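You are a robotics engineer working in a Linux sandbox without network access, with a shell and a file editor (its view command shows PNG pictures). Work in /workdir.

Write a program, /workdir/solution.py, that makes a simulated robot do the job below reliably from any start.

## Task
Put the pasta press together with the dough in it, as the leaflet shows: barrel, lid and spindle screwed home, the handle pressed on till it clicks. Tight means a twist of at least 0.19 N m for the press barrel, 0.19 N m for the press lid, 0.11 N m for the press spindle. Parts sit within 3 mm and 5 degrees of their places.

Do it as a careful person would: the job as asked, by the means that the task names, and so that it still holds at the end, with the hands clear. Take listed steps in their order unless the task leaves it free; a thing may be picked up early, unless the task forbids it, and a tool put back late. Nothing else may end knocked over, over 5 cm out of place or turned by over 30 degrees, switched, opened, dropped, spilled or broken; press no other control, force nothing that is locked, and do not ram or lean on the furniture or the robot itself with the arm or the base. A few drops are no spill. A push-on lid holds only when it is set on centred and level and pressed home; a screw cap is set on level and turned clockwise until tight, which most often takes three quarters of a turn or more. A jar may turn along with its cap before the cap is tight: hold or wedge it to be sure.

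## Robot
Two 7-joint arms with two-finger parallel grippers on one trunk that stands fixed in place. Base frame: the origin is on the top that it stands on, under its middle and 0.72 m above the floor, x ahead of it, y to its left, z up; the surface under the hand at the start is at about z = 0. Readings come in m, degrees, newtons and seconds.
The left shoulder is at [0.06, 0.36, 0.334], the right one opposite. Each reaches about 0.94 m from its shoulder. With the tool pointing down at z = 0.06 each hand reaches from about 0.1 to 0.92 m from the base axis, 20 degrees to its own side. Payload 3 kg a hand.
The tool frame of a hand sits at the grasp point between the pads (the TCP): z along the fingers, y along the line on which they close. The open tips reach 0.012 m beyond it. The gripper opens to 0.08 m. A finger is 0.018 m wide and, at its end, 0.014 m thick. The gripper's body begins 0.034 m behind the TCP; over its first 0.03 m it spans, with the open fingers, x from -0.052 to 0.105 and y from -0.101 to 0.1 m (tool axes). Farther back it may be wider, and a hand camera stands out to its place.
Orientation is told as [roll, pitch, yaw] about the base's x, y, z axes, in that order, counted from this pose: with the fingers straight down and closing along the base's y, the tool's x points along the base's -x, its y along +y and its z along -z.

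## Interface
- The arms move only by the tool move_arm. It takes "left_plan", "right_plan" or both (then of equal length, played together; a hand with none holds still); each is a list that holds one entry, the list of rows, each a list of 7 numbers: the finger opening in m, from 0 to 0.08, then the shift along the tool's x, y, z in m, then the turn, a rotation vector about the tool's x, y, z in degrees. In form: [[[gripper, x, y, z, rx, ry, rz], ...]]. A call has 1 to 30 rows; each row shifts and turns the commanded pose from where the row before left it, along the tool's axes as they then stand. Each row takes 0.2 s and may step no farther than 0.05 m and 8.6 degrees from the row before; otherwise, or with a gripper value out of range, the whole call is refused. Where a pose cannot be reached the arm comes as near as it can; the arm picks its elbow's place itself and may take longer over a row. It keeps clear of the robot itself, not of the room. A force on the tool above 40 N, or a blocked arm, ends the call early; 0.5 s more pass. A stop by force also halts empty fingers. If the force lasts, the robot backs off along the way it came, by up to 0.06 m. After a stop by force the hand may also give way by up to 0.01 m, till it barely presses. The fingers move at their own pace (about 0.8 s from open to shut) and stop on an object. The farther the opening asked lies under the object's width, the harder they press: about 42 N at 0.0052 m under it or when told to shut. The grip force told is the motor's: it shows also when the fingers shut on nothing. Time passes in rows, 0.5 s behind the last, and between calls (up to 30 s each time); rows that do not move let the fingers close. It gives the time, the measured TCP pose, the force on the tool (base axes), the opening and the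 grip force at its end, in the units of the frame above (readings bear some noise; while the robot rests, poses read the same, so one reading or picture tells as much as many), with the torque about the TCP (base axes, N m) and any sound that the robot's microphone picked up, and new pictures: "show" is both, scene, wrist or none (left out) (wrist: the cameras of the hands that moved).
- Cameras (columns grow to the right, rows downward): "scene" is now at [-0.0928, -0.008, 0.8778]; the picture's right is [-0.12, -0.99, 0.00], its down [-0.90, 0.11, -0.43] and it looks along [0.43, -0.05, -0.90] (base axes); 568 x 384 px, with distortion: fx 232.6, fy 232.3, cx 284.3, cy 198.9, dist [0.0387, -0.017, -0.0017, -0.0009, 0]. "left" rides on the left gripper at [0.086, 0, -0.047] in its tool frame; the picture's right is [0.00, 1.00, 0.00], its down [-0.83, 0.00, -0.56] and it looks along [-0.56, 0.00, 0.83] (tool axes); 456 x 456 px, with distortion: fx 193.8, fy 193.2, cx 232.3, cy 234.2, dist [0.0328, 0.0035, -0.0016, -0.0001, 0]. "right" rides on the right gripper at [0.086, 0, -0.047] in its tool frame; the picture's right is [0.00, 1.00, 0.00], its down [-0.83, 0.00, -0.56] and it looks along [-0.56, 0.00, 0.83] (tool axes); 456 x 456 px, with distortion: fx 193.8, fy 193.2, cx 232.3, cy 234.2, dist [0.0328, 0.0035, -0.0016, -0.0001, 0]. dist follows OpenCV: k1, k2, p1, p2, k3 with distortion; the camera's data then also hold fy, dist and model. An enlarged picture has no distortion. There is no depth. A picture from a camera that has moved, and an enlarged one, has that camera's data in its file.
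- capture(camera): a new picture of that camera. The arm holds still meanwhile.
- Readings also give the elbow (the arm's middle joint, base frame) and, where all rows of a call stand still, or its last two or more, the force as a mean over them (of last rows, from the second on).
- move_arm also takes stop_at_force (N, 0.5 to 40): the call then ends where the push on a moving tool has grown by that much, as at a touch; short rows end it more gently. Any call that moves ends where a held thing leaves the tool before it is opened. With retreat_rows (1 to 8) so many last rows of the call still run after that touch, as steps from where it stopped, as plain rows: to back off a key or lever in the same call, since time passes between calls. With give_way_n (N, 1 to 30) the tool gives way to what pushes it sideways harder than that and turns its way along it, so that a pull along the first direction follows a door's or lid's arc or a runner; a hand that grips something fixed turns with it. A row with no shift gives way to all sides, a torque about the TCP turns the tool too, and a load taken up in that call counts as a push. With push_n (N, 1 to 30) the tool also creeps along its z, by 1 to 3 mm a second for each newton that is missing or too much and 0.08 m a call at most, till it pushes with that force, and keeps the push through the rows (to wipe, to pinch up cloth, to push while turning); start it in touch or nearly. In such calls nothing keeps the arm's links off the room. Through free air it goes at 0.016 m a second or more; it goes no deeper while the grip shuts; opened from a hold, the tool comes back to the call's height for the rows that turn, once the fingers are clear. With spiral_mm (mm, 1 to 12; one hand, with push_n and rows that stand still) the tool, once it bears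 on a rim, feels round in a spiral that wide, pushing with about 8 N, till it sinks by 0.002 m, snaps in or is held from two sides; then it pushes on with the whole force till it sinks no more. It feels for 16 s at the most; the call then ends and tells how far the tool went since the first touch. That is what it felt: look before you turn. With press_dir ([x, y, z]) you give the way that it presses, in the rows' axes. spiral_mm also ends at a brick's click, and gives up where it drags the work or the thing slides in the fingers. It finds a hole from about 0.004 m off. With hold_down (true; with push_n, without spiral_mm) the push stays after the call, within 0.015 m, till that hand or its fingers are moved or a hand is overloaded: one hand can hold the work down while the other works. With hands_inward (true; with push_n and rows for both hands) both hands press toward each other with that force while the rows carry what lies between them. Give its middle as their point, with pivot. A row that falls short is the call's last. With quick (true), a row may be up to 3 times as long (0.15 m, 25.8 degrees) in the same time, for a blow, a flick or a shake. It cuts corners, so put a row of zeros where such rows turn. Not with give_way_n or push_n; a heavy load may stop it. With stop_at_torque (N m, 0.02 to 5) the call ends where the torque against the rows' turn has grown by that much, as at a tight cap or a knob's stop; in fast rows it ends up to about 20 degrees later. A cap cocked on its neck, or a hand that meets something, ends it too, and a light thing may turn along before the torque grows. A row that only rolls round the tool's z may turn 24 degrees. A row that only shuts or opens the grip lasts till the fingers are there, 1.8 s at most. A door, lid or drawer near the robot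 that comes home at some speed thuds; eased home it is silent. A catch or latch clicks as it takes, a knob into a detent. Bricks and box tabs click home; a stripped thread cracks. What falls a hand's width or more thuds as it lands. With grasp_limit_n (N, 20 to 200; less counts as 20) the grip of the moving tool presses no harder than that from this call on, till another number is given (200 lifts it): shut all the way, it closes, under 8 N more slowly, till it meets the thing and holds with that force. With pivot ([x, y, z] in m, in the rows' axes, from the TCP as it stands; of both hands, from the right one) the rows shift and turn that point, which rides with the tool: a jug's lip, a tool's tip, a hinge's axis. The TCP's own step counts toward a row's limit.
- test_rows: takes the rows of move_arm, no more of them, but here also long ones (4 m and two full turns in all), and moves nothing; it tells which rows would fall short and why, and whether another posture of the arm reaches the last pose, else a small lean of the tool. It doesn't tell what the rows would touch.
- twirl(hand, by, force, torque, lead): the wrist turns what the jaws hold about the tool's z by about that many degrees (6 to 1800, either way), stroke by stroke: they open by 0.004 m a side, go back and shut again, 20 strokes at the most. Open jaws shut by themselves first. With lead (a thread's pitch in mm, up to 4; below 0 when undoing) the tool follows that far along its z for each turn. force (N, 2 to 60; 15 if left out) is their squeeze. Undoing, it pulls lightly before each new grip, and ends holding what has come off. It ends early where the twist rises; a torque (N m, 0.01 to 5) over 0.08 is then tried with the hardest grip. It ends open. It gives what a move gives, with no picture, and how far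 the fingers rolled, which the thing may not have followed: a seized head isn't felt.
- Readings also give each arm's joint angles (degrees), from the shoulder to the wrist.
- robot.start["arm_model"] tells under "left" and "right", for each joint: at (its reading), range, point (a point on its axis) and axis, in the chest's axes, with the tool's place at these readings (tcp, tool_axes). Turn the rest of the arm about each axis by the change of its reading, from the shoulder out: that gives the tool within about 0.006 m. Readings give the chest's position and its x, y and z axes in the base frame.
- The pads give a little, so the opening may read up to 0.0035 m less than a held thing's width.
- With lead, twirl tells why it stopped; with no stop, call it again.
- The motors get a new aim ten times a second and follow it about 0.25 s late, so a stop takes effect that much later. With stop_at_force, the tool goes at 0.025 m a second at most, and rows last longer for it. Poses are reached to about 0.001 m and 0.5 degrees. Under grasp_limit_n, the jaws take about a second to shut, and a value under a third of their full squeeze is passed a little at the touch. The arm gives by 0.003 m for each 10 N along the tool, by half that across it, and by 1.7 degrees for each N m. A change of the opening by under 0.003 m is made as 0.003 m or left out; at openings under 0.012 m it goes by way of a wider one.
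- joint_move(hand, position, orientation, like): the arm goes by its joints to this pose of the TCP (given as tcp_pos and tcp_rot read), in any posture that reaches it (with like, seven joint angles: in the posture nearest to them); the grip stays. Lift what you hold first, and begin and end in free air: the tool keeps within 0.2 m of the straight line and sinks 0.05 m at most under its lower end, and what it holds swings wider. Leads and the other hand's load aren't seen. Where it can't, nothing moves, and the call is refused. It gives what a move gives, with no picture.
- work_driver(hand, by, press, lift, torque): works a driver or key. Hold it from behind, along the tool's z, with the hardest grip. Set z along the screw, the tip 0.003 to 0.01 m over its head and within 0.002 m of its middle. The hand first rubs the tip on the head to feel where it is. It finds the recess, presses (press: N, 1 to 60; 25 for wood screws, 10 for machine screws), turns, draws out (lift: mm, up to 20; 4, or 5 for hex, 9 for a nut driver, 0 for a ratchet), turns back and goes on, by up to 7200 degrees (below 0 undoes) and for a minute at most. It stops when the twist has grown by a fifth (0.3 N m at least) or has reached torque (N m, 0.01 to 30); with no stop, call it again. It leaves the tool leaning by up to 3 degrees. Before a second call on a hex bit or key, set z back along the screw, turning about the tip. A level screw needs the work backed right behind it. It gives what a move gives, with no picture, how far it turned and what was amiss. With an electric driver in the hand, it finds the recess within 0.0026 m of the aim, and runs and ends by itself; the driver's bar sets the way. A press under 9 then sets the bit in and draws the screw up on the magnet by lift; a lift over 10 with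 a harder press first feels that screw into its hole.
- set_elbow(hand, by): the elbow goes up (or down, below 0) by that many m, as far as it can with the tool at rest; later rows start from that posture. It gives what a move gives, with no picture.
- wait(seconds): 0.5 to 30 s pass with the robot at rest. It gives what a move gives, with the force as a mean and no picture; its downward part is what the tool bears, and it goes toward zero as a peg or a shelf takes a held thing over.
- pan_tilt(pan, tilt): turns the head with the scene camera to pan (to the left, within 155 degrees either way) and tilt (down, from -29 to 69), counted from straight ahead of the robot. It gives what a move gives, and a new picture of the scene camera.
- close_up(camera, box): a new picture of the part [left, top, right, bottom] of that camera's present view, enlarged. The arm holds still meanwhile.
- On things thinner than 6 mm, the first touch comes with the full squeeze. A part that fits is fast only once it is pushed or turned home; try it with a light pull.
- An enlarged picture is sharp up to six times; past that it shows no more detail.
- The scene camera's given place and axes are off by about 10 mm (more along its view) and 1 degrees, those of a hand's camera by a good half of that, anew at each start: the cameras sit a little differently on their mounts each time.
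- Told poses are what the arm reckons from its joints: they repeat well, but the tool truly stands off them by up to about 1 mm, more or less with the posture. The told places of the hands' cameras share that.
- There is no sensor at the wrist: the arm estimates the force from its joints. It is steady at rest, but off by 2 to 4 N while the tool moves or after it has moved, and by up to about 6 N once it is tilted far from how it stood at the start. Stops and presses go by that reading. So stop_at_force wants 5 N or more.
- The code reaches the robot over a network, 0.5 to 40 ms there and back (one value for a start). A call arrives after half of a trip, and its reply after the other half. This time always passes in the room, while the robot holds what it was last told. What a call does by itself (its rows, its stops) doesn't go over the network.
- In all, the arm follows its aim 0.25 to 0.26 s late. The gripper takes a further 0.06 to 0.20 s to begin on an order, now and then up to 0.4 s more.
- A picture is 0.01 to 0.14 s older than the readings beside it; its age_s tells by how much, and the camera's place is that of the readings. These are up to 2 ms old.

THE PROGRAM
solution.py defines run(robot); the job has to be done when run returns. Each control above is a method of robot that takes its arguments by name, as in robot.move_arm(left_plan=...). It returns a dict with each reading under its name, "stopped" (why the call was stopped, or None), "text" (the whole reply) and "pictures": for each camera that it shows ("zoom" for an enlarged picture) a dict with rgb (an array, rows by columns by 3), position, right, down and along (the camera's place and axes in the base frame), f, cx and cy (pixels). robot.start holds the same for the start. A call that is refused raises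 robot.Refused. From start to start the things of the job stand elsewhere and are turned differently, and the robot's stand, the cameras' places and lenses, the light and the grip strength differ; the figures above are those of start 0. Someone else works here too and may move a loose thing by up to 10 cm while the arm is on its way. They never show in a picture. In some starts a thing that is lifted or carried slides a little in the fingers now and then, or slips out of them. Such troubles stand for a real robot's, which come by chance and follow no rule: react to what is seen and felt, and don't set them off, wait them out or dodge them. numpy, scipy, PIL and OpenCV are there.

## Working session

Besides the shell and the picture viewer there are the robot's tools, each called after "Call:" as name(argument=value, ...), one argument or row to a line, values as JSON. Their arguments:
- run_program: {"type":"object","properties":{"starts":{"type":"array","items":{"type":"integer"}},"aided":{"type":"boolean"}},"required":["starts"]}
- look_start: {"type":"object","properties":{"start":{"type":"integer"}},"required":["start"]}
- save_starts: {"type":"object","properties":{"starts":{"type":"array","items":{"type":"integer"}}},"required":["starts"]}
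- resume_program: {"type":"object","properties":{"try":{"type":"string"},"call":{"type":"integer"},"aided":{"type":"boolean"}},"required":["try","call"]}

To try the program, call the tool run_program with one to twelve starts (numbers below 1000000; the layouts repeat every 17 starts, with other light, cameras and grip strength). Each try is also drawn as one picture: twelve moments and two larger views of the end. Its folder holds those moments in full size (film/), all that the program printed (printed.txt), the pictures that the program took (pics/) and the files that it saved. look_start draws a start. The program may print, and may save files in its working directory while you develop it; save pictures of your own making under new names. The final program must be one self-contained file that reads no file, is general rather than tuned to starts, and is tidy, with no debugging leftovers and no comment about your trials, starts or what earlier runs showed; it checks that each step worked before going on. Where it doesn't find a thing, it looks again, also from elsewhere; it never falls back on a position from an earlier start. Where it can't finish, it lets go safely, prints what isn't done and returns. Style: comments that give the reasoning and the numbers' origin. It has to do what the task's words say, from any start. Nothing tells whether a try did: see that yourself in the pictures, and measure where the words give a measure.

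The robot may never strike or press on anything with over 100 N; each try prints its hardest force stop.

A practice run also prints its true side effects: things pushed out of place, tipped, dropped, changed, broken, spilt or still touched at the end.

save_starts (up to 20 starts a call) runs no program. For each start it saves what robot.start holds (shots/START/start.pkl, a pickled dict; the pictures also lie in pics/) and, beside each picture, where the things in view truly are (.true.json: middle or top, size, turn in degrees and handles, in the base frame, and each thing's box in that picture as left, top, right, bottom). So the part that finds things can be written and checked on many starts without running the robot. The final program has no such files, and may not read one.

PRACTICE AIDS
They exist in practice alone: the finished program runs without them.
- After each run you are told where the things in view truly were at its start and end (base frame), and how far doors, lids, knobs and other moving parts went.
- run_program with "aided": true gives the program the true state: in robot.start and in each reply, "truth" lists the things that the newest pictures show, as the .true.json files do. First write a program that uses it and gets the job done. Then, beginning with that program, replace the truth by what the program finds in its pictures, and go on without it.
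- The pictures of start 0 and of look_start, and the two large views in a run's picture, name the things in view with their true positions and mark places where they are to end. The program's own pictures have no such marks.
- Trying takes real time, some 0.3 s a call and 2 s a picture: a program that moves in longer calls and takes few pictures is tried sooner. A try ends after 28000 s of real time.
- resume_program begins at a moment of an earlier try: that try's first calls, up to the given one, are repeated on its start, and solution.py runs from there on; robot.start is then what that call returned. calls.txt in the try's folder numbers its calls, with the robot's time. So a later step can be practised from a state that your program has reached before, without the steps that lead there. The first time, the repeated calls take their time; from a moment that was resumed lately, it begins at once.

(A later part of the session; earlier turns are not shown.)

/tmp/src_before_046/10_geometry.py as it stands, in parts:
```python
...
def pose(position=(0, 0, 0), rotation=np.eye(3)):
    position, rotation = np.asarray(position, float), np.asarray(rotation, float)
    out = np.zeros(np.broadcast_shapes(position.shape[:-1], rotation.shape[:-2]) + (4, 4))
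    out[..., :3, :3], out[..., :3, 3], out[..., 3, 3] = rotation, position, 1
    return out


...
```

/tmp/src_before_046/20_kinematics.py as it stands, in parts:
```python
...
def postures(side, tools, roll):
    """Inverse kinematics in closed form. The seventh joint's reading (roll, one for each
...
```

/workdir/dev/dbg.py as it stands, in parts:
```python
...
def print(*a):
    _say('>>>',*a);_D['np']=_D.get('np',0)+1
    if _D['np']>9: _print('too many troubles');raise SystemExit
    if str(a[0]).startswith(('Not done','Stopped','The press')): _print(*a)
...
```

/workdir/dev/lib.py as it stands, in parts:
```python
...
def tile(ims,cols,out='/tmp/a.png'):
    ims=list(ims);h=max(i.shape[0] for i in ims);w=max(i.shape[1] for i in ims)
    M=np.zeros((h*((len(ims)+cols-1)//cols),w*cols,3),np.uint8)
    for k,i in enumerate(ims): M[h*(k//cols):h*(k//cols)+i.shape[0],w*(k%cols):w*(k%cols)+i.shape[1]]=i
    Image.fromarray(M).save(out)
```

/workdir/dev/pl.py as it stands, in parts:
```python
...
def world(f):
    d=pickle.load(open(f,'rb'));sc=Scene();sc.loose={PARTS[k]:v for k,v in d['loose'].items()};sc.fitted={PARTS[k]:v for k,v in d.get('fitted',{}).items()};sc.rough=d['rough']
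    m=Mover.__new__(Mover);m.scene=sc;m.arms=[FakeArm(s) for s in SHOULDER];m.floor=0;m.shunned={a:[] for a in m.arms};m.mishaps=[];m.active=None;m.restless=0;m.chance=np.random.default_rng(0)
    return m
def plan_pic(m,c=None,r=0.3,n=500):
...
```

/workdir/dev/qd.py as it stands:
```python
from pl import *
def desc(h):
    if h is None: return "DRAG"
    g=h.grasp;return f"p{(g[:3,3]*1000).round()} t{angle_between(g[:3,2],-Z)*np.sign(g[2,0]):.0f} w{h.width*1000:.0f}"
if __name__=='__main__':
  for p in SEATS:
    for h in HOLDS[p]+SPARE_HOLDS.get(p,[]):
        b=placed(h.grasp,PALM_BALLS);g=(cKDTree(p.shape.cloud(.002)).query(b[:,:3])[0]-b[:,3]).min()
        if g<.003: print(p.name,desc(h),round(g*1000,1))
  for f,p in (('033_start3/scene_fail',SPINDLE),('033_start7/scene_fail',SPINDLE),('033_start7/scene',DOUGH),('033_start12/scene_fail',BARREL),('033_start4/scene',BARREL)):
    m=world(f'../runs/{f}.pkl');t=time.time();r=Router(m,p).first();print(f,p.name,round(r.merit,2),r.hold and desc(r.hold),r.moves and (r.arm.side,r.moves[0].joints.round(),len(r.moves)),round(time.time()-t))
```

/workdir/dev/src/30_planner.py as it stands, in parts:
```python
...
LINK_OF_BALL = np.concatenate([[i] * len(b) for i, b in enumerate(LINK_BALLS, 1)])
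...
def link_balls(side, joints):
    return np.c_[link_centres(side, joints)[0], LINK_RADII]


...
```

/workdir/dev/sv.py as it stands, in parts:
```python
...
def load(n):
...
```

View /workdir/runs/046_start3405/film.png

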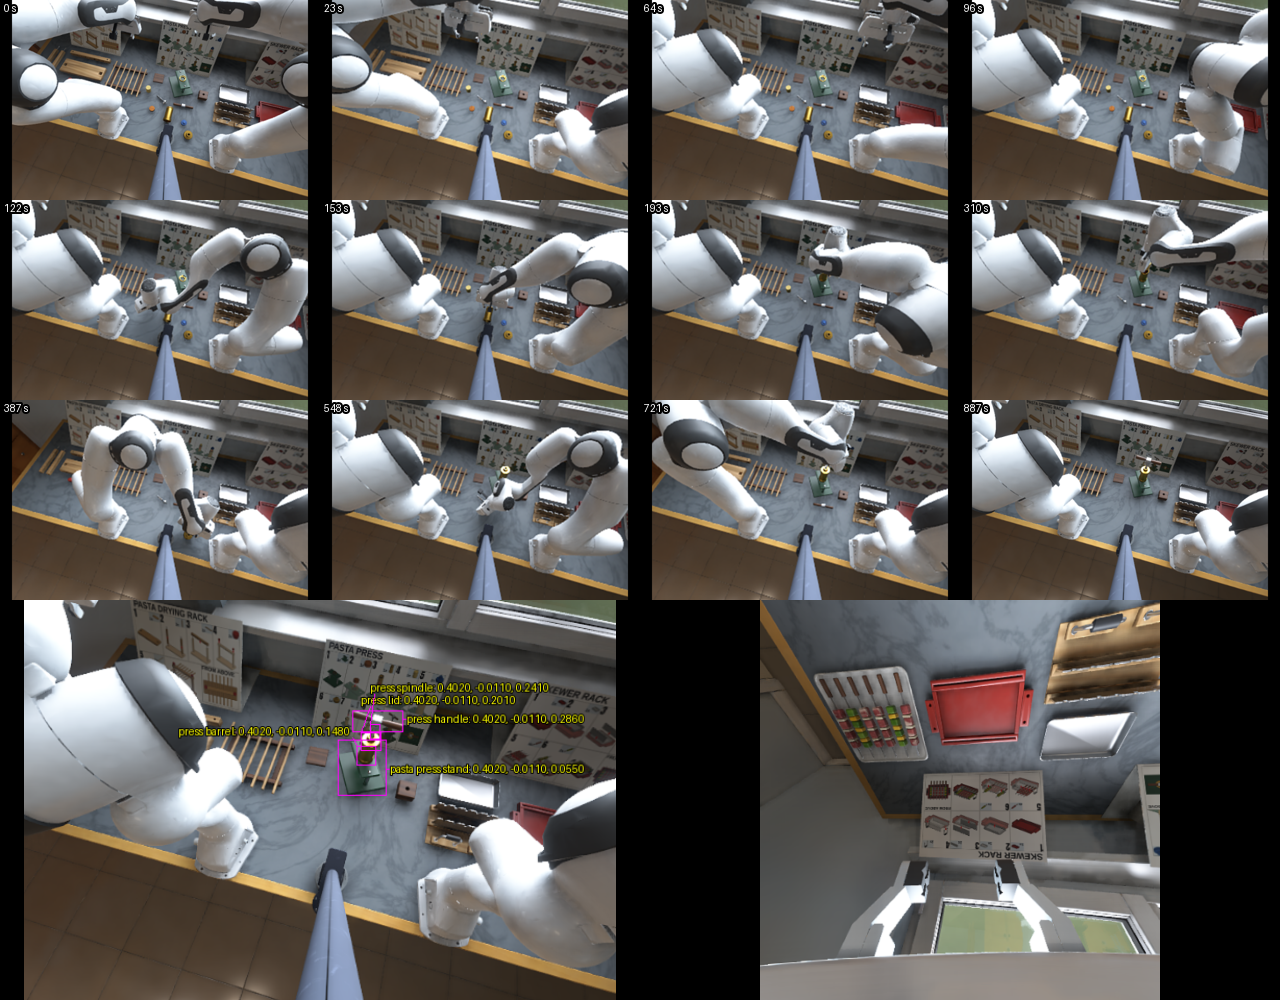

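```bash
cd /workdir; ls start0/pics shots/0/pics 2>/dev/null | head -20; python3 -c "
import json,glob
f=sorted(glob.glob('shots/*/pics/*scene*.true.json'))[0]
d=json.load(open(f));print(f,type(d), d.keys() if isinstance(d,dict) else len(d))
L=d if isinstance(d,list) else d.get('things',d)
for t in L:
    if 'dough' in str(t.get('name','')) or 'place' in str(t): print(t)
"
```

```text
shots/0/pics:
000_left.json
000_left.png
000_left.true.json
000_right.json
000_right.png
000_right.true.json
000_scene.json
000_scene.png
000_scene.true.json

start0/pics:
000_left.json
000_left.png
000_right.json
000_right.png
000_scene.json
000_scene.png
shots/0/pics/000_scene.true.json <class 'dict'> dict_keys(['time_s', 'things'])
{'name': 'pasta dough', 'centre': [0.444, 0.216, 0.025], 'size': [0.035, 0.035, 0.05], 'yaw': -94.0, 'tilt': 0, 'foot_top_z': [0.0, 0.05], 'box': [214, 170, 225, 183]}
{'name': 'dough board', 'centre': [0.42, 0.16, 0.005], 'size': [0.075, 0.075, 0.01], 'yaw': -86.0, 'tilt': 0, 'foot_top_z': [0.0, 0.01], 'box': [224, 173, 243, 191]}
```

```bash
cd /workdir/dev; W=190 ./seg 46 3409 1000 1135 26; echo; W=190 ./seg 46 3414 235 300 14
```

```text
[1002] twirl {hand: left, by: 1800, force: 25, lead: 4, torque: 0.29} z 0.2752 F [-0.3, 0.2, -0.4] Tz 0.08 w 0.0395 grip 0.1 fingers rolled: 1050.0 | strokes: 7
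[1049] twirl {hand: left, by: 1800, force: 25, lead: 4, torque: 0.29} z 0.2702 F [-0.2, 1.8, 0.0] Tz -0.12 w 0.0398 grip 0.0 fingers rolled: 414.0 | strokes: 5 | stopped: the twist at the wr
[1051] SCREWED spindle 4.066666666666666
[1056] d086_hole_handle w 0.73 at [ 0.4811 -0.1311 0.0169] tilt 177.1 yaw 84 
[1056] hole sign [ 0. -0. 1.] 0.06
[1056] hole sign [ 1. -0.1 -0.1] 0.22
[1056] FIRST handle merit -5.90 left DRAG q [ 39. 28. 5. 126. -15. 7. -122.] seat None 
[1088] d087_locate_handle w 0.75 at [ 0.4813 -0.1306 -0.0006] tilt 0.2 yaw 85 
[1100] {saf: 6} z 0.0341 F [-0.8, 2.6, 0.3] Tz -0.02 w 0.0 grip 29.9  touch
[1101] {saf: 6} z 0.034 F [-0.8, 2.6, 1.0] Tz -0.11 w 0.0 grip 29.8  touch
[1114] {saf: 20} z 0.0346 F [-3.6, 2.0, 4.6] Tz 0.12 w 0.0 grip 0.6 stops so far: 1, the hardest at 40 N |  the force on the tool passed its limit at 40 N (the readings are from after the st
[1123] d088_hole_handle w 0.22 at [0.4674 0.0995 0.0098] tilt 89.6 yaw 86 
[1123] hole sign [-0. 0. 1.] 0.0
[1123] hole sign [ 1. -0.1 0. ] -0.02
[1130] d089_hole_handle w 0.28 at [0.4873 0.0991 0.0067] tilt 88.0 yaw 88 
[1130] hole sign [-1. 0. 0.] 0.4
[1130] hole sign [0. 0. 1.] 0.26
[1130] FIRST handle merit -1.34 right hold p[ 1.5 0. 13.7] tilt 20.0 w22 q [ 51. 45. 1. 88. -12. 65. -26.] seat None 

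[241] d015_hand_barrel w 0.54 at [ 0.5081 -0.2313 0.0819] tilt 92.3 yaw -166 hold p[-9.4 1.2 27.1] tilt -85.0 w47 open 0.0468 grip 30.6
[247] {saf: 6} z 0.0339 F [-0.6, -0.4, -3.3] Tz -0.07 w 0.0468 grip 30.2  touch
[248] lowered [-0.1 -0.3 -1.9] F [-0.5 0.6 -1.8]
[250] FIRST barrel merit -1.45 right hold p[-3.6 0. 72.7] tilt -65.0 w47 q [ 5. 35. 5. 105. 17. 72. -20.] seat None 
[269] d016_locate_barrel w 0.75 at [ 0.503 -0.2346 0.0279] tilt 92.5 yaw -167 
[272] d017_locate_barrel w 0.75 at [ 0.503 -0.2346 0.0283] tilt 92.8 yaw -164 
[275] {saf: 10} z 0.0445 F [0.2, -0.9, -2.2] Tz 0.01 w 0.0628 grip 0.2 the right wrist leant on something, up to 46 N | hardest press of base, trunk or arm so far: 46 N | stops so far: 1 |  
[276] {saf: 10} z 0.0343 F [0.3, -0.6, -1.5] Tz 0.07 w 0.0628 grip 0.1 the right wrist leant on something, up to 36 N | hardest press of base, trunk or arm so far: 46 N | stops so far: 2 |  
[277] {saf: 10} z 0.0345 F [0.8, -0.5, -1.5] Tz 0.07 w 0.0628 grip 0.0 the right wrist leant on something, up to 39 N | hardest press of base, trunk or arm so far: 46 N | stops so far: 3 |  
[279] >>> barrel: the fingers met something on the way to the barrel
[281] FIRST barrel merit -1.99 right hold p[-2. 0. 30.3] tilt -80.0 w47 q [ 12. 21. 4. 127. -2. 45. 1.] seat None 
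```

```bash
cd /workdir/dev; grep -l "leant" ../runs/0[34]*/log.txt; grep "leant" ../runs/046_start3414/log.txt | head -1 | cut -c100-500; cat > q.py <<'E'
from qd import *
m=world('../runs/046_start3414/scene.pkl');d=pickle.load(open('../runs/046_start3414/d017_locate_barrel.pkl','rb'));T=d['tool'];print(T)
T=T@pose(.025*Z);R=np.arange(-40,0,2.);J=postures('right',np.tile(T,(len(R),1,1)),R).reshape(-1,7);J=J[~np.isnan(J).any(1)];q=J[np.abs(J-[5,35,5,105,17,72,-20]).sum(1).argmin()];print(q)
B=link_balls('right',q)[LINK_OF_BALL>=5];print(B[-9:].round(3))
c=np.array([.55,-.2]);r=.3;n=600
im=plan_pic(m,c,r,n)
for b in B: cv2.circle(im,(int(n/2-(b[1]-c[1])/r*n/2),int(n/2-(b[0]-c[0])/r*n/2)),int(b[3]/r*n/2),(0,160,0),1)
P=m.scene.rough;P=P[(np.abs(P[:,1]+.23)<.08)&(P[:,0]>.55)]
for x in np.arange(.55,.9,.02): print(round(x,2),P[(P[:,0]>=x)&(P[:,0]<x+.02)][:,2].max(initial=0).round(3),end='; ')
f=sorted(glob.glob('../runs/046_start3414/film/*'));print([x[-11:] for x in f])
tile([im,cv2.resize(cv2.imread(f[6])[...,::-1],(800,540))],2)
E
timeout 300 ./py q.py
```

```text
../runs/046_start3414/log.txt
2 the right wrist leant on something, up to 46 N | hardest press of base, trunk or arm so far: 46 N | stops so far: 1 | stopped in row 8 (right hand): the arm was blocked (hand on something outside); th
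[[-0.8055 -0.2354 -0.5438  0.5732]
 [-0.4104  0.8836  0.2255 -0.2155]
 [ 0.4274  0.4048 -0.8084  0.0631]
 [ 0.      0.      0.      1.    ]]
[  6.9136  38.917    4.0575 106.7054  17.8191  66.6051 -22.    ]
[[ 0.599 -0.261  0.258  0.052]
 [ 0.623 -0.259  0.242  0.052]
 [ 0.648 -0.258  0.226  0.052]
 [ 0.672 -0.257  0.21   0.052]
 [ 0.694 -0.266  0.243  0.048]
 [ 0.675 -0.258  0.214  0.048]
 [ 0.656 -0.25   0.186  0.048]
 [ 0.64  -0.243  0.162  0.046]
 [ 0.631 -0.24   0.15   0.046]]
0.55 0.0; 0.57 0.0; 0.59 0.0; 0.61 0.0; 0.63 0.0; 0.65 0.0; 0.67 0.0; 0.69 0.0; 0.71 0.0; 0.73 0.165; 0.75 0.175; 0.77 0.0; 0.79 0.017; 0.81 0.0; 0.83 0.0; 0.85 0.0; 0.87 0.0; 0.89 0.0; ['m/00_0s.png', '/01_22s.png', '/02_61s.png', '/03_89s.png', '04_114s.png', '05_147s.png', '06_248s.png', '07_346s.png', '08_479s.png', '09_590s.png', '10_795s.png', '11_990s.png']
```

View /tmp/a.png

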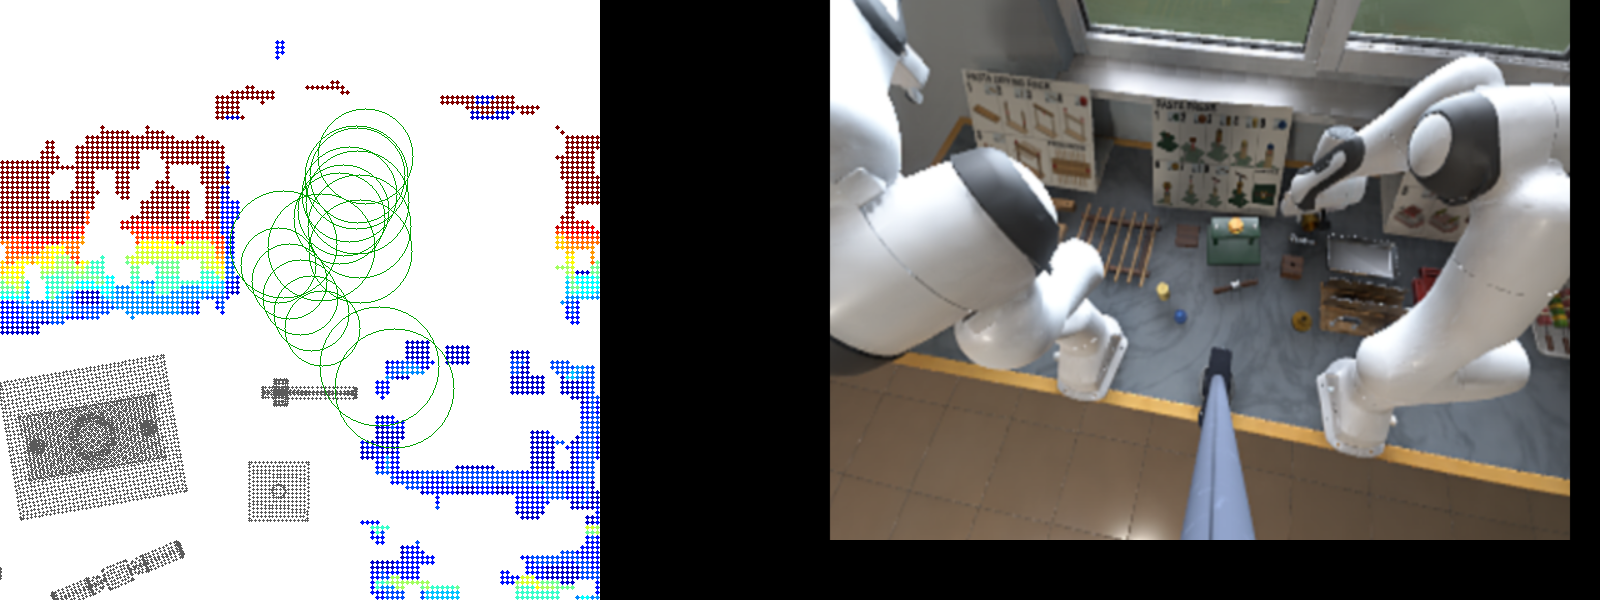

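```bash
cd /workdir/dev; wc -l src/*.py dbg.py; cat build.sh; cat ed.py; cat src/80_scene.py
```

```text
    87 src/10_geometry.py
    72 src/20_kinematics.py
   209 src/30_planner.py
   125 src/40_camera.py
   138 src/50_shapes.py
   113 src/55_fitting.py
   135 src/60_arm.py
    78 src/65_eye.py
    52 src/70_relief.py
    69 src/72_parts.py
   175 src/74_finding.py
   174 src/76_holds.py
    79 src/80_scene.py
    92 src/82_moving.py
   224 src/84_looking.py
   243 src/86_routes.py
   234 src/88_handling.py
   145 src/90_job.py
    87 dbg.py
  2531 total
#!/bin/bash
cd /workdir/dev; cat src/*.py "$@" > ../solution.py; python3 -m pyflakes ../solution.py 2>/dev/null; python3 -c "import runpy;runpy.run_path('../solution.py')"
def sub(f,a,b,n=1):
    p=f if '/' in f or f=='dbg.py' else 'src/'+f
    s=open(p).read();assert a in s,(f,a);open(p,'w').write(s.replace(a,b,n))
def cut(f,a,b,new):
    p=f if '/' in f or f=='dbg.py' else 'src/'+f
    s=open(p).read();i=s.index(a);j=s.index(b,i) if b else len(s);open(p,'w').write(s[:i]+new+s[j:])
# ------------------------------------------------------ what is known of the table

class Scene:
    """Where the things were last seen, and the relief of everything else."""

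    MAP_CELL, MAP_CORNER, MAP_SIZE = 5 * MM, np.array([-0.2, -1.1]), (220, 440)

    def __init__(self):
        self.loose = {}  # the stand, the holder and the parts that are not in the press: their poses
        self.fitted = {}  # the parts in the press: the heights of their feet
        self.hole = None  # which way the hole in the handle faces, once that has been looked at
        self.reliefs = {}  # by vantage
        self.cells = self.MAP_CORNER + (grid(*map(np.arange, self.MAP_SIZE)) + 0.5) * self.MAP_CELL
        self.seen = np.zeros(len(self.cells), bool)
        self.rough = np.zeros((0, 3))

    def on_axis(self, height):
        return shifted(self.loose[STAND], height * Z)

    def things(self, *but):
        press = {part: self.on_axis(height) for part, height in self.fitted.items() if STAND in self.loose}
        return [(part, at) for part, at in {**self.loose, **press}.items() if part not in but]

    def shapes(self, *but):
        return [(part.shape, at) for part, at in self.things(*but)]

    def points(self, *but):
        return np.vstack([self.rough] + [apply(at, part.cloud) for part, at in self.things(*but)])

    def crowded(self, part, at, things):
        """Would the part reach well into one of the things?"""
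        body = apply(at, part.cloud[::7])
        return any(thing.shape.holds(apply(inverse(place), body)).mean() > 0.12
                   or np.linalg.norm(apply(place, thing.shape.middle) - apply(at, part.shape.middle)) < 0.01
                   for thing, place in things)

    def add_relief(self, vantage, views, robot):
        """Keep what stands out over the table's noise (7 mm), but not the robot (balls) and the
        known things: those have exact shapes, and some will move."""
        points = relief(views)
        points = points[(points[:, 2] > 7 * MM) & (np.abs(points[:, 1] - vantage[1]) < 0.34)]
        points = points[ball_gaps(points[:, None], np.zeros(1), robot[:, :3], robot[:, 3]) > 0.03]
        self.reliefs[vantage] = points
        self.seen |= in_sight(views[-1], np.c_[self.cells, np.zeros(len(self.cells))])
        known = np.vstack([[[-1, 0, 0]]] + [apply(at, part.cloud) for part, at in self.things()])
        solid, plan = cKDTree(known), cKDTree(known[:, :2])
        heights = np.zeros(self.MAP_SIZE)
        for key, points in self.reliefs.items():
            # Highlights on metal seem to lie at any depth, so all over a thing's plan view goes, too.
            points = points[(solid.query(points, distance_upper_bound=0.03)[0] > 0.02)
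                            & (plan.query(points[:, :2], distance_upper_bound=0.03)[0] > 0.008)]
            self.reliefs[key] = points
            cells = ((points[:, :2] - self.MAP_CORNER) / self.MAP_CELL).astype(int)
            inside = ((cells >= 0) & (cells < self.MAP_SIZE)).all(1)
            np.maximum.at(heights, tuple(cells[inside].T), points[inside, 2])
        # The arm's shadow moves between the pictures and shows as low thin lines, and a chance match
        # as a speck. So a low thing has to be 2 cm broad, and a higher one cover six cells.
        heights = ndimage.grey_closing(heights, 3)
        patches = ndimage.label(heights > 0.018, np.ones((3, 3)))[0]
        real = (patches > 0) & (np.bincount(patches.ravel())[patches] >= 6)
        heights = np.where(real, heights, ndimage.grey_opening(heights, 4)) - 3 * MM
        # Ahead of the robot, ground that no picture has shown counts as built up.
        heights.flat[~self.seen & (self.cells[:, 0] > 0.45)] = CEILING
        tops, feet = heights.ravel(), ndimage.minimum_filter(heights, 3).ravel()
        self.rough = np.vstack([np.c_[self.cells, tops - down][tops - down > np.maximum(feet - MM, 0)]
                                for down in np.arange(0, CEILING, 8 * MM)])

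    def spots(self, part, count=5):
        """Bare places for setting the part down: near the stand, apart from each other."""
        spots = grid(np.arange(0.15, 0.56, 0.02), np.arange(-0.7, 0.71, 0.02), [0])
        room = cKDTree(self.points(part)[:, :2]).query(spots[:, :2])[0] - part.shape.bounds[1, 0]
        for shoulder in SHOULDER.values():
            room[np.linalg.norm(spots[:, :2] - shoulder[:2], axis=1) < 0.2] = 0
        merit = 4 * np.minimum(room, 0.06) - np.linalg.norm(spots - self.loose[STAND][:3, 3], axis=1)
        found = []
        for i in np.argsort(-merit):
            if room[i] > 0.022 and len(found) < count and all(np.linalg.norm(spots[i] - s) > 0.09 for s in found):
                found.append(spots[i])
        return [pose(spot) for spot in found]
```

```bash
cd /workdir/dev; cat src/84_looking.py
```

```text
# -------------------------------------------------------------------- looking

# From 0.48 m up a hand camera sees 0.65 m of the table's depth past its fingers. The first four
# vantages cover what the arms reach; the others see behind things and farther out.
VANTAGE_HEIGHT = 0.48
VANTAGES = [(0.32, 0.2), (0.32, -0.2), (0.32, 0.6), (0.32, -0.6)]
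MORE_VANTAGES = [(0.5, 0.0), (0.2, 0.0), (0.5, 0.4), (0.5, -0.4), (0.2, 0.75), (0.2, -0.75)]
STEREO = 0.055 * np.array([X, Y, -X, -Y, 0 * X])
# Worths: a thing in plain view has 0.55 to 0.8, a chance likeness under 0.45, mostly far under.
SURE, LIKELY, FAINT = 0.55, 0.36, 0.25
HOLE_SHOWS = 0.48  # the handle's hole has about 0.7, a plain face up to 0.3
ON_AXIS = freedom_of([(X, 3 * MM), (Y, 3 * MM), (Z, 0.7 * MM)], [(Z, 8)])


def corners(part, at):
    return apply(at, part.cloud[::5])


class Looker:
    def __init__(self, mover):
        self.mover, self.scene = mover, mover.scene
        self.eyes = {arm: Eye(arm) for arm in mover.arms}
        self.misled = []  # (part, spot) where a close look did not find what was expected

    def calibrate(self, arm):
        """With the hand above all that may be on the table; where the fingers do not stand out
        against what lies below them, again from a little aside."""
        start = shifted(arm.tool, max(CEILING + 0.07 - arm.tool[2, 3], 0) * Z)
        for aside in 0.06 * np.array([0 * X, -X, X, Y, -Y]):
            arm.settle(shifted(start, aside), 5 * MM)
            if self.eyes[arm].calibrate():
                return
        raise Trouble(f"the {arm.side} camera cannot make out its fingers")

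    def survey(self, wanted, near=None):
        """Look down on the table until the wanted things are found: from all usual vantages, or,
        given a spot, from the nearest first. After troubles, the vantages are varied."""
        vantages = VANTAGES + MORE_VANTAGES
        if near is not None:
            vantages.sort(key=lambda v: np.hypot(*(v - near[:2])) + 0.25 * (v in MORE_VANTAGES))
        worths, vary = {}, min(self.mover.restless / 8, 0.07)
        for part in wanted:
            self.scene.loose.pop(part, None)
        for count, vantage in enumerate(vantages, 1):
            self.look_down(vantage, self.mover.chance.uniform(-vary, vary, 2), wanted, worths)
            enough = SURE if count < len(VANTAGES) else LIKELY + 0.05
            if (near is not None or count >= len(VANTAGES)) and all(
                    worths.get(p, 0) > enough for p in wanted if p is not BOARD):
                break

    def look_down(self, vantage, aside, wanted, worths):
        mover, scene = self.mover, self.scene
        arm = mover.arms[vantage[1] < 0]
        eye = self.eyes[arm]
        yaws = np.array([0, 20, -20, 180, 45, -45, 90, -90])
        # Leaning the hand back by 20 degrees puts the clear part of the picture straight down.
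        tools = pose([*(vantage + aside), VANTAGE_HEIGHT], turn(Z, yaws) @ TOOL_DOWN @ turn(Y, 20)) @ pose(-eye.mount[:3, 3])
        moves = mover.moves(mover.space(arm), [pose(STEREO) @ tool for tool in tools], WIDE,
                            0.5 * np.abs(np.sin(np.radians(yaws))))
        if not moves:
            return
        stroke, views = mover.begin(arm, moves).stroke, []
        if arm.asked < WIDE and not arm.held:
            arm.jaws(WIDE)
        for tool in stroke:
            arm.settle(tool, 5 * MM, 0.025)
            views.append(eye.snap())
        if eye.cast is None:
            eye.cast = colour_cast(views[-1])
            for view in views:
                view.cast = eye.cast
        for part in wanted:
            self.pick_out(eye, views, part, vantage, worths)
        robot = np.vstack([robot_balls(a.side, a.joints) for a in mover.arms] + [FIXED_BALLS])
        scene.add_relief(vantage, views, robot)

    def pick_out(self, eye, views, part, vantage, worths):
        """Try a part's likely places in enlarged pictures, and note the best."""
        scene = self.scene
        if worths.get(part, 0) > 0.68:
            return
        others = scene.shapes(part)
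        fits = search(views, part, vantage, 0.36, others)
        if STAND in scene.loose and part in SEATS and np.hypot(*(scene.loose[STAND][:2, 3] - vantage)) < 0.4:
            for floor in {0.1, *(h + p.shape.bounds[1, 2] for p, h in scene.fitted.items() if p in (BARREL, LID))}:
                fits += search(views, part, scene.loose[STAND][:2, 3], 0.07 if floor == 0.1 else 0.02, others, floor)
        tried = []
        for value, at in sorted(fits, key=lambda f: -f[0]):
            spot = apply(at, part.shape.middle)
            if value < FAINT or len(tried) == 6 or worths.get(part, 0) > value + 0.25:
                break
            if any(np.linalg.norm(spot - s) < 0.025 for s in tried) or scene.crowded(part, at, scene.things(part)):
                continue
            tried.append(spot)
            value, at = self.study(eye, part, at, views)
            value -= 0.12 * sum(p is part and np.linalg.norm(spot - s) < 0.015 for p, s in self.misled)
            if value > worths.get(part, LIKELY):
                worths[part], scene.loose[part] = value, at

    def study(self, eye, part, at, wide=()):
        """A close-up of a loose thing that is known roughly; every way of resting is tried anew."""
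        view, others = eye.close_up(corners(part, at), 0.02), self.scene.shapes(part)
        floor = max(apply(at, part.cloud)[:, 2].min() - 0.005, 0)
        value, at = matched([view], part, [at], 0.012, others)
        fit = max([(value + 0.01, at)] + search([view], part, apply(at, part.shape.middle), 0.015, others, floor),
                  key=lambda f: f[0])
        value, at = grounded([*wide, view], part, fit, others)
        if part in (STAND, HOLDER, BOARD):  # these stand level, and it is the place of their tops that counts
            at = pose(apply(at, part.shape.bounds[1] * Z) * [1, 1, 0], aligning(at[:3, 2], Z) @ at[:3, :3])
        return value, at

    def locate(self, arm, part, again=False):
        """Where a loose thing is, seen from near by."""
        eye, at, others = self.eyes[arm], self.scene.loose[part], self.scene.shapes(part)
        if again:
            view = eye.close_up(corners(part, at), 0.008)
            value, at = grounded([view], part, matched([view], part, [at], 0.004, others), others)
        else:
            value, at = self.study(eye, part, at)
        if value < FAINT:
            spot = apply(self.scene.loose[part], part.shape.middle)
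            self.misled.append((part, spot))
            raise Lost(part, spot, f"the {part.name} is not where it was")
        if part is HANDLE:
            at = facing(at, self.scene.hole)
        self.scene.loose[part] = at
        return at

    def in_hand(self, arm):
        """Measure how the part sits in the fingers. Between the pads it can only slide and swivel."""
        part, hold = arm.held
        tool = arm.tool
        at, (x, y, z) = tool @ inverse(hold.grasp), tool[:3, :3].T
        view = self.eyes[arm].close_up(corners(part, at), 0.012)
        view.own = view.own[:1]
        freedom = freedom_of([(x, 2 * MM), (z, 2 * MM), (y, 0.3 * MM)], [(y, 3), (x, 0.7), (z, 0.7)])
        model = squeezed(round(arm.opening, 4)) if part is DOUGH else part
        fits = [matched([view], model, [at], 0.003, self.scene.shapes(), freedom)]
        if part is SPINDLE and angle_between(view.eye - apply(at, 0.082 * Z), at[:3, 2]) < 32:
            fits.append(by_square(view, at, y, freedom))
        if max(value for value, _ in fits) < SURE:
            swivels = [tool @ pose(rotation=turn(Y, a)) @ inverse(hold.grasp) for a in range(-60, 61, 6)]
            value, found = matched([view], model, swivels, 0.012, self.scene.shapes(), freedom, 4)
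            fits.append((value - 0.05, found))
        # The grip tells that it is there, so a faint fit will do; without even that, the hold counts as unchanged.
        found = max([*fits, (FAINT / 2, at)], key=lambda fit: fit[0])[1]
        arm.held = Held(part, hold._replace(grasp=inverse(found) @ tool))

    def aim(self, arm, seat, base, again):
        """The base's pose as this arm's camera sees it; that takes out the arm's own error, too.
        Looking again from nearer, the guide may be hidden or edge-on; then it stays as it is."""
        scene, guide, eye = self.scene, seat.guide, self.eyes[arm]
        owner = OWNER.get(guide, guide)
        lift = pose(scene.fitted.get(owner, 0) * Z)
        at, others = pose(base[:3, 3] * [1, 1, 0], base[:3, :3]) @ lift, scene.shapes(owner, DIE)
        whole = eye.view(eye.lens)
        edges = apply(at, guide.shape.edges(apply(inverse(at), whole.eye), 2 * MM)[0])
        if again and (in_sight(whole, edges, others).mean() < 0.45 or not steep(whole.eye - base[:3, 3] - seat.mouth * Z)):
            return base
        view = eye.close_up(edges, 0.01 if again else 0.016)
        starts = [at @ pose(rotation=turn(Z, a)) for a in (range(0, 90, 6) if guide is SQUARE else [0])]
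        fit = matched([view], guide, starts, 0.005, others, ON_AXIS, 4)
        if fit[0] < SURE and not again:  # screwing can walk the stand by a centimetre
            aside = pose(0.009 * turn(Z, np.arange(0, 360, 60)) @ X)
            fit = max([fit] + [matched([view], guide, a @ starts, 0.006, others, ON_AXIS) for a in aside], key=lambda f: f[0])
        if fit[0] > (LIKELY if again else FAINT):
            return fit[1] @ inverse(lift)
        if again:
            return base
        raise Lost(HOLDER if guide is HOLDER else STAND, base[:3, 3], f"the {guide.name} is not where it was")

    def overlook(self, tools):
        """Bring a hand to the best of the poses, by preference the one that is out already."""
        mover = self.mover
        arm, moves = mover.either(lambda arm: mover.moves(mover.space(arm), np.array(tools)[:, None], WIDE))
        mover.begin(arm, moves)
        return arm

    def in_press(self, part, arm=None):
        """Look at the part on the press's axis, from where the arm is if one is named. Gives the
        part's pose, or None unless it sits there straight."""
        scene, seat = self.scene, SEATS[part]
        if not arm:
            top = scene.on_axis(max(seat.rest + part.shape.bounds[1, 2], seat.mouth))
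            # The dough lies deep in the barrel, so the camera has to be nearly over it.
            lean = TOOL_DOWN @ turn(Y, 22 * (part is DOUGH))
            tools = backed(top @ pose(rotation=turn(Z, np.arange(0, 360, 30)) @ lean), 0.07)
            arm = self.mover.active
            if not any(distance < 0.04 and angle < 18 for distance, angle in (gap(t, arm.tool) for t in tools)):
                arm = self.overlook(tools)
        starts = [scene.on_axis(height) for height in {seat.rest, seat.home}]
        view = self.eyes[arm].close_up(corners(part, starts[0]), 0.012)
        if part is HANDLE:
            starts = [starts[0] @ pose(rotation=turn(Z, a)) for a in range(0, 180, 5)]
        freedom = freedom_of([(X, 2 * MM), (Y, 2 * MM), (Z, 3 * MM)], [(X, 2), (Y, 2), (Z, 5)])
        value, at = matched([view], part, starts, 0.004, scene.shapes(part), freedom)
        astray = np.hypot(*(at[:2, 3] - scene.loose[STAND][:2, 3]))
        sits = (value > FAINT and astray < 4 * MM and angle_between(at[:3, 2], Z) < 5
                and seat.home - seat.doubt < at[2, 3] < seat.rest + seat.doubt)
        return at if sits else None

    def find_hole(self):
        """The handle's outline hardly tells on which of its four faces it lies, so it is looked at
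        from both sides. A face that shows the hole settles it, and a plain one is ruled out. Among
        those out of sight the outline decides, with a slight leaning to the one underneath."""
        scene = self.scene
        at = scene.loose[HANDLE]
        ways = -rolls(at)[:, :3, 2]
        signs, outlines = np.full(4, np.nan), -0.02 * ways[:, 2]
        for side in (1, -1):
            spot, toward = apply(at, HANDLE.shape.middle), side * unit(np.cross(Z, at[:3, 0]))
            headings = np.degrees(np.arctan2(toward[1], toward[0])) + np.array([0, 20, -20])
            # Between the open fingers, the camera sees a thing 0.12 m ahead and as far below.
            tools = [pose(spot, turn(Z, heading)) @ pose((-0.12, 0, 0.12) * np.array(far), TOOL_DOWN @ turn(Y, lean))
                     @ pose(-self.eyes[self.mover.active].mount[:3, 3])
                     for heading in headings for far in (1, 1.6) for lean in (0, -20)]
            with contextlib.suppress(Trouble):
                view = self.eyes[self.overlook(tools)].close_up(corners(HANDLE, at), 0.01)
                fits = [matched([view], HANDLE, [facing(at, way)], 0.006, scene.shapes(HANDLE)) for way in ways]
                at = max(fits, key=lambda fit: fit[0])[1]
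                outlines += [value / 2 for value, _ in fits]
                signs = np.fmax(signs, [hole_sign(view, facing(at, way)) for way in ways])
        scene.hole = ways[np.argmax(np.nan_to_num(signs - HOLE_SHOWS) + outlines)]
        scene.loose[HANDLE] = facing(scene.loose[HANDLE], scene.hole)
```

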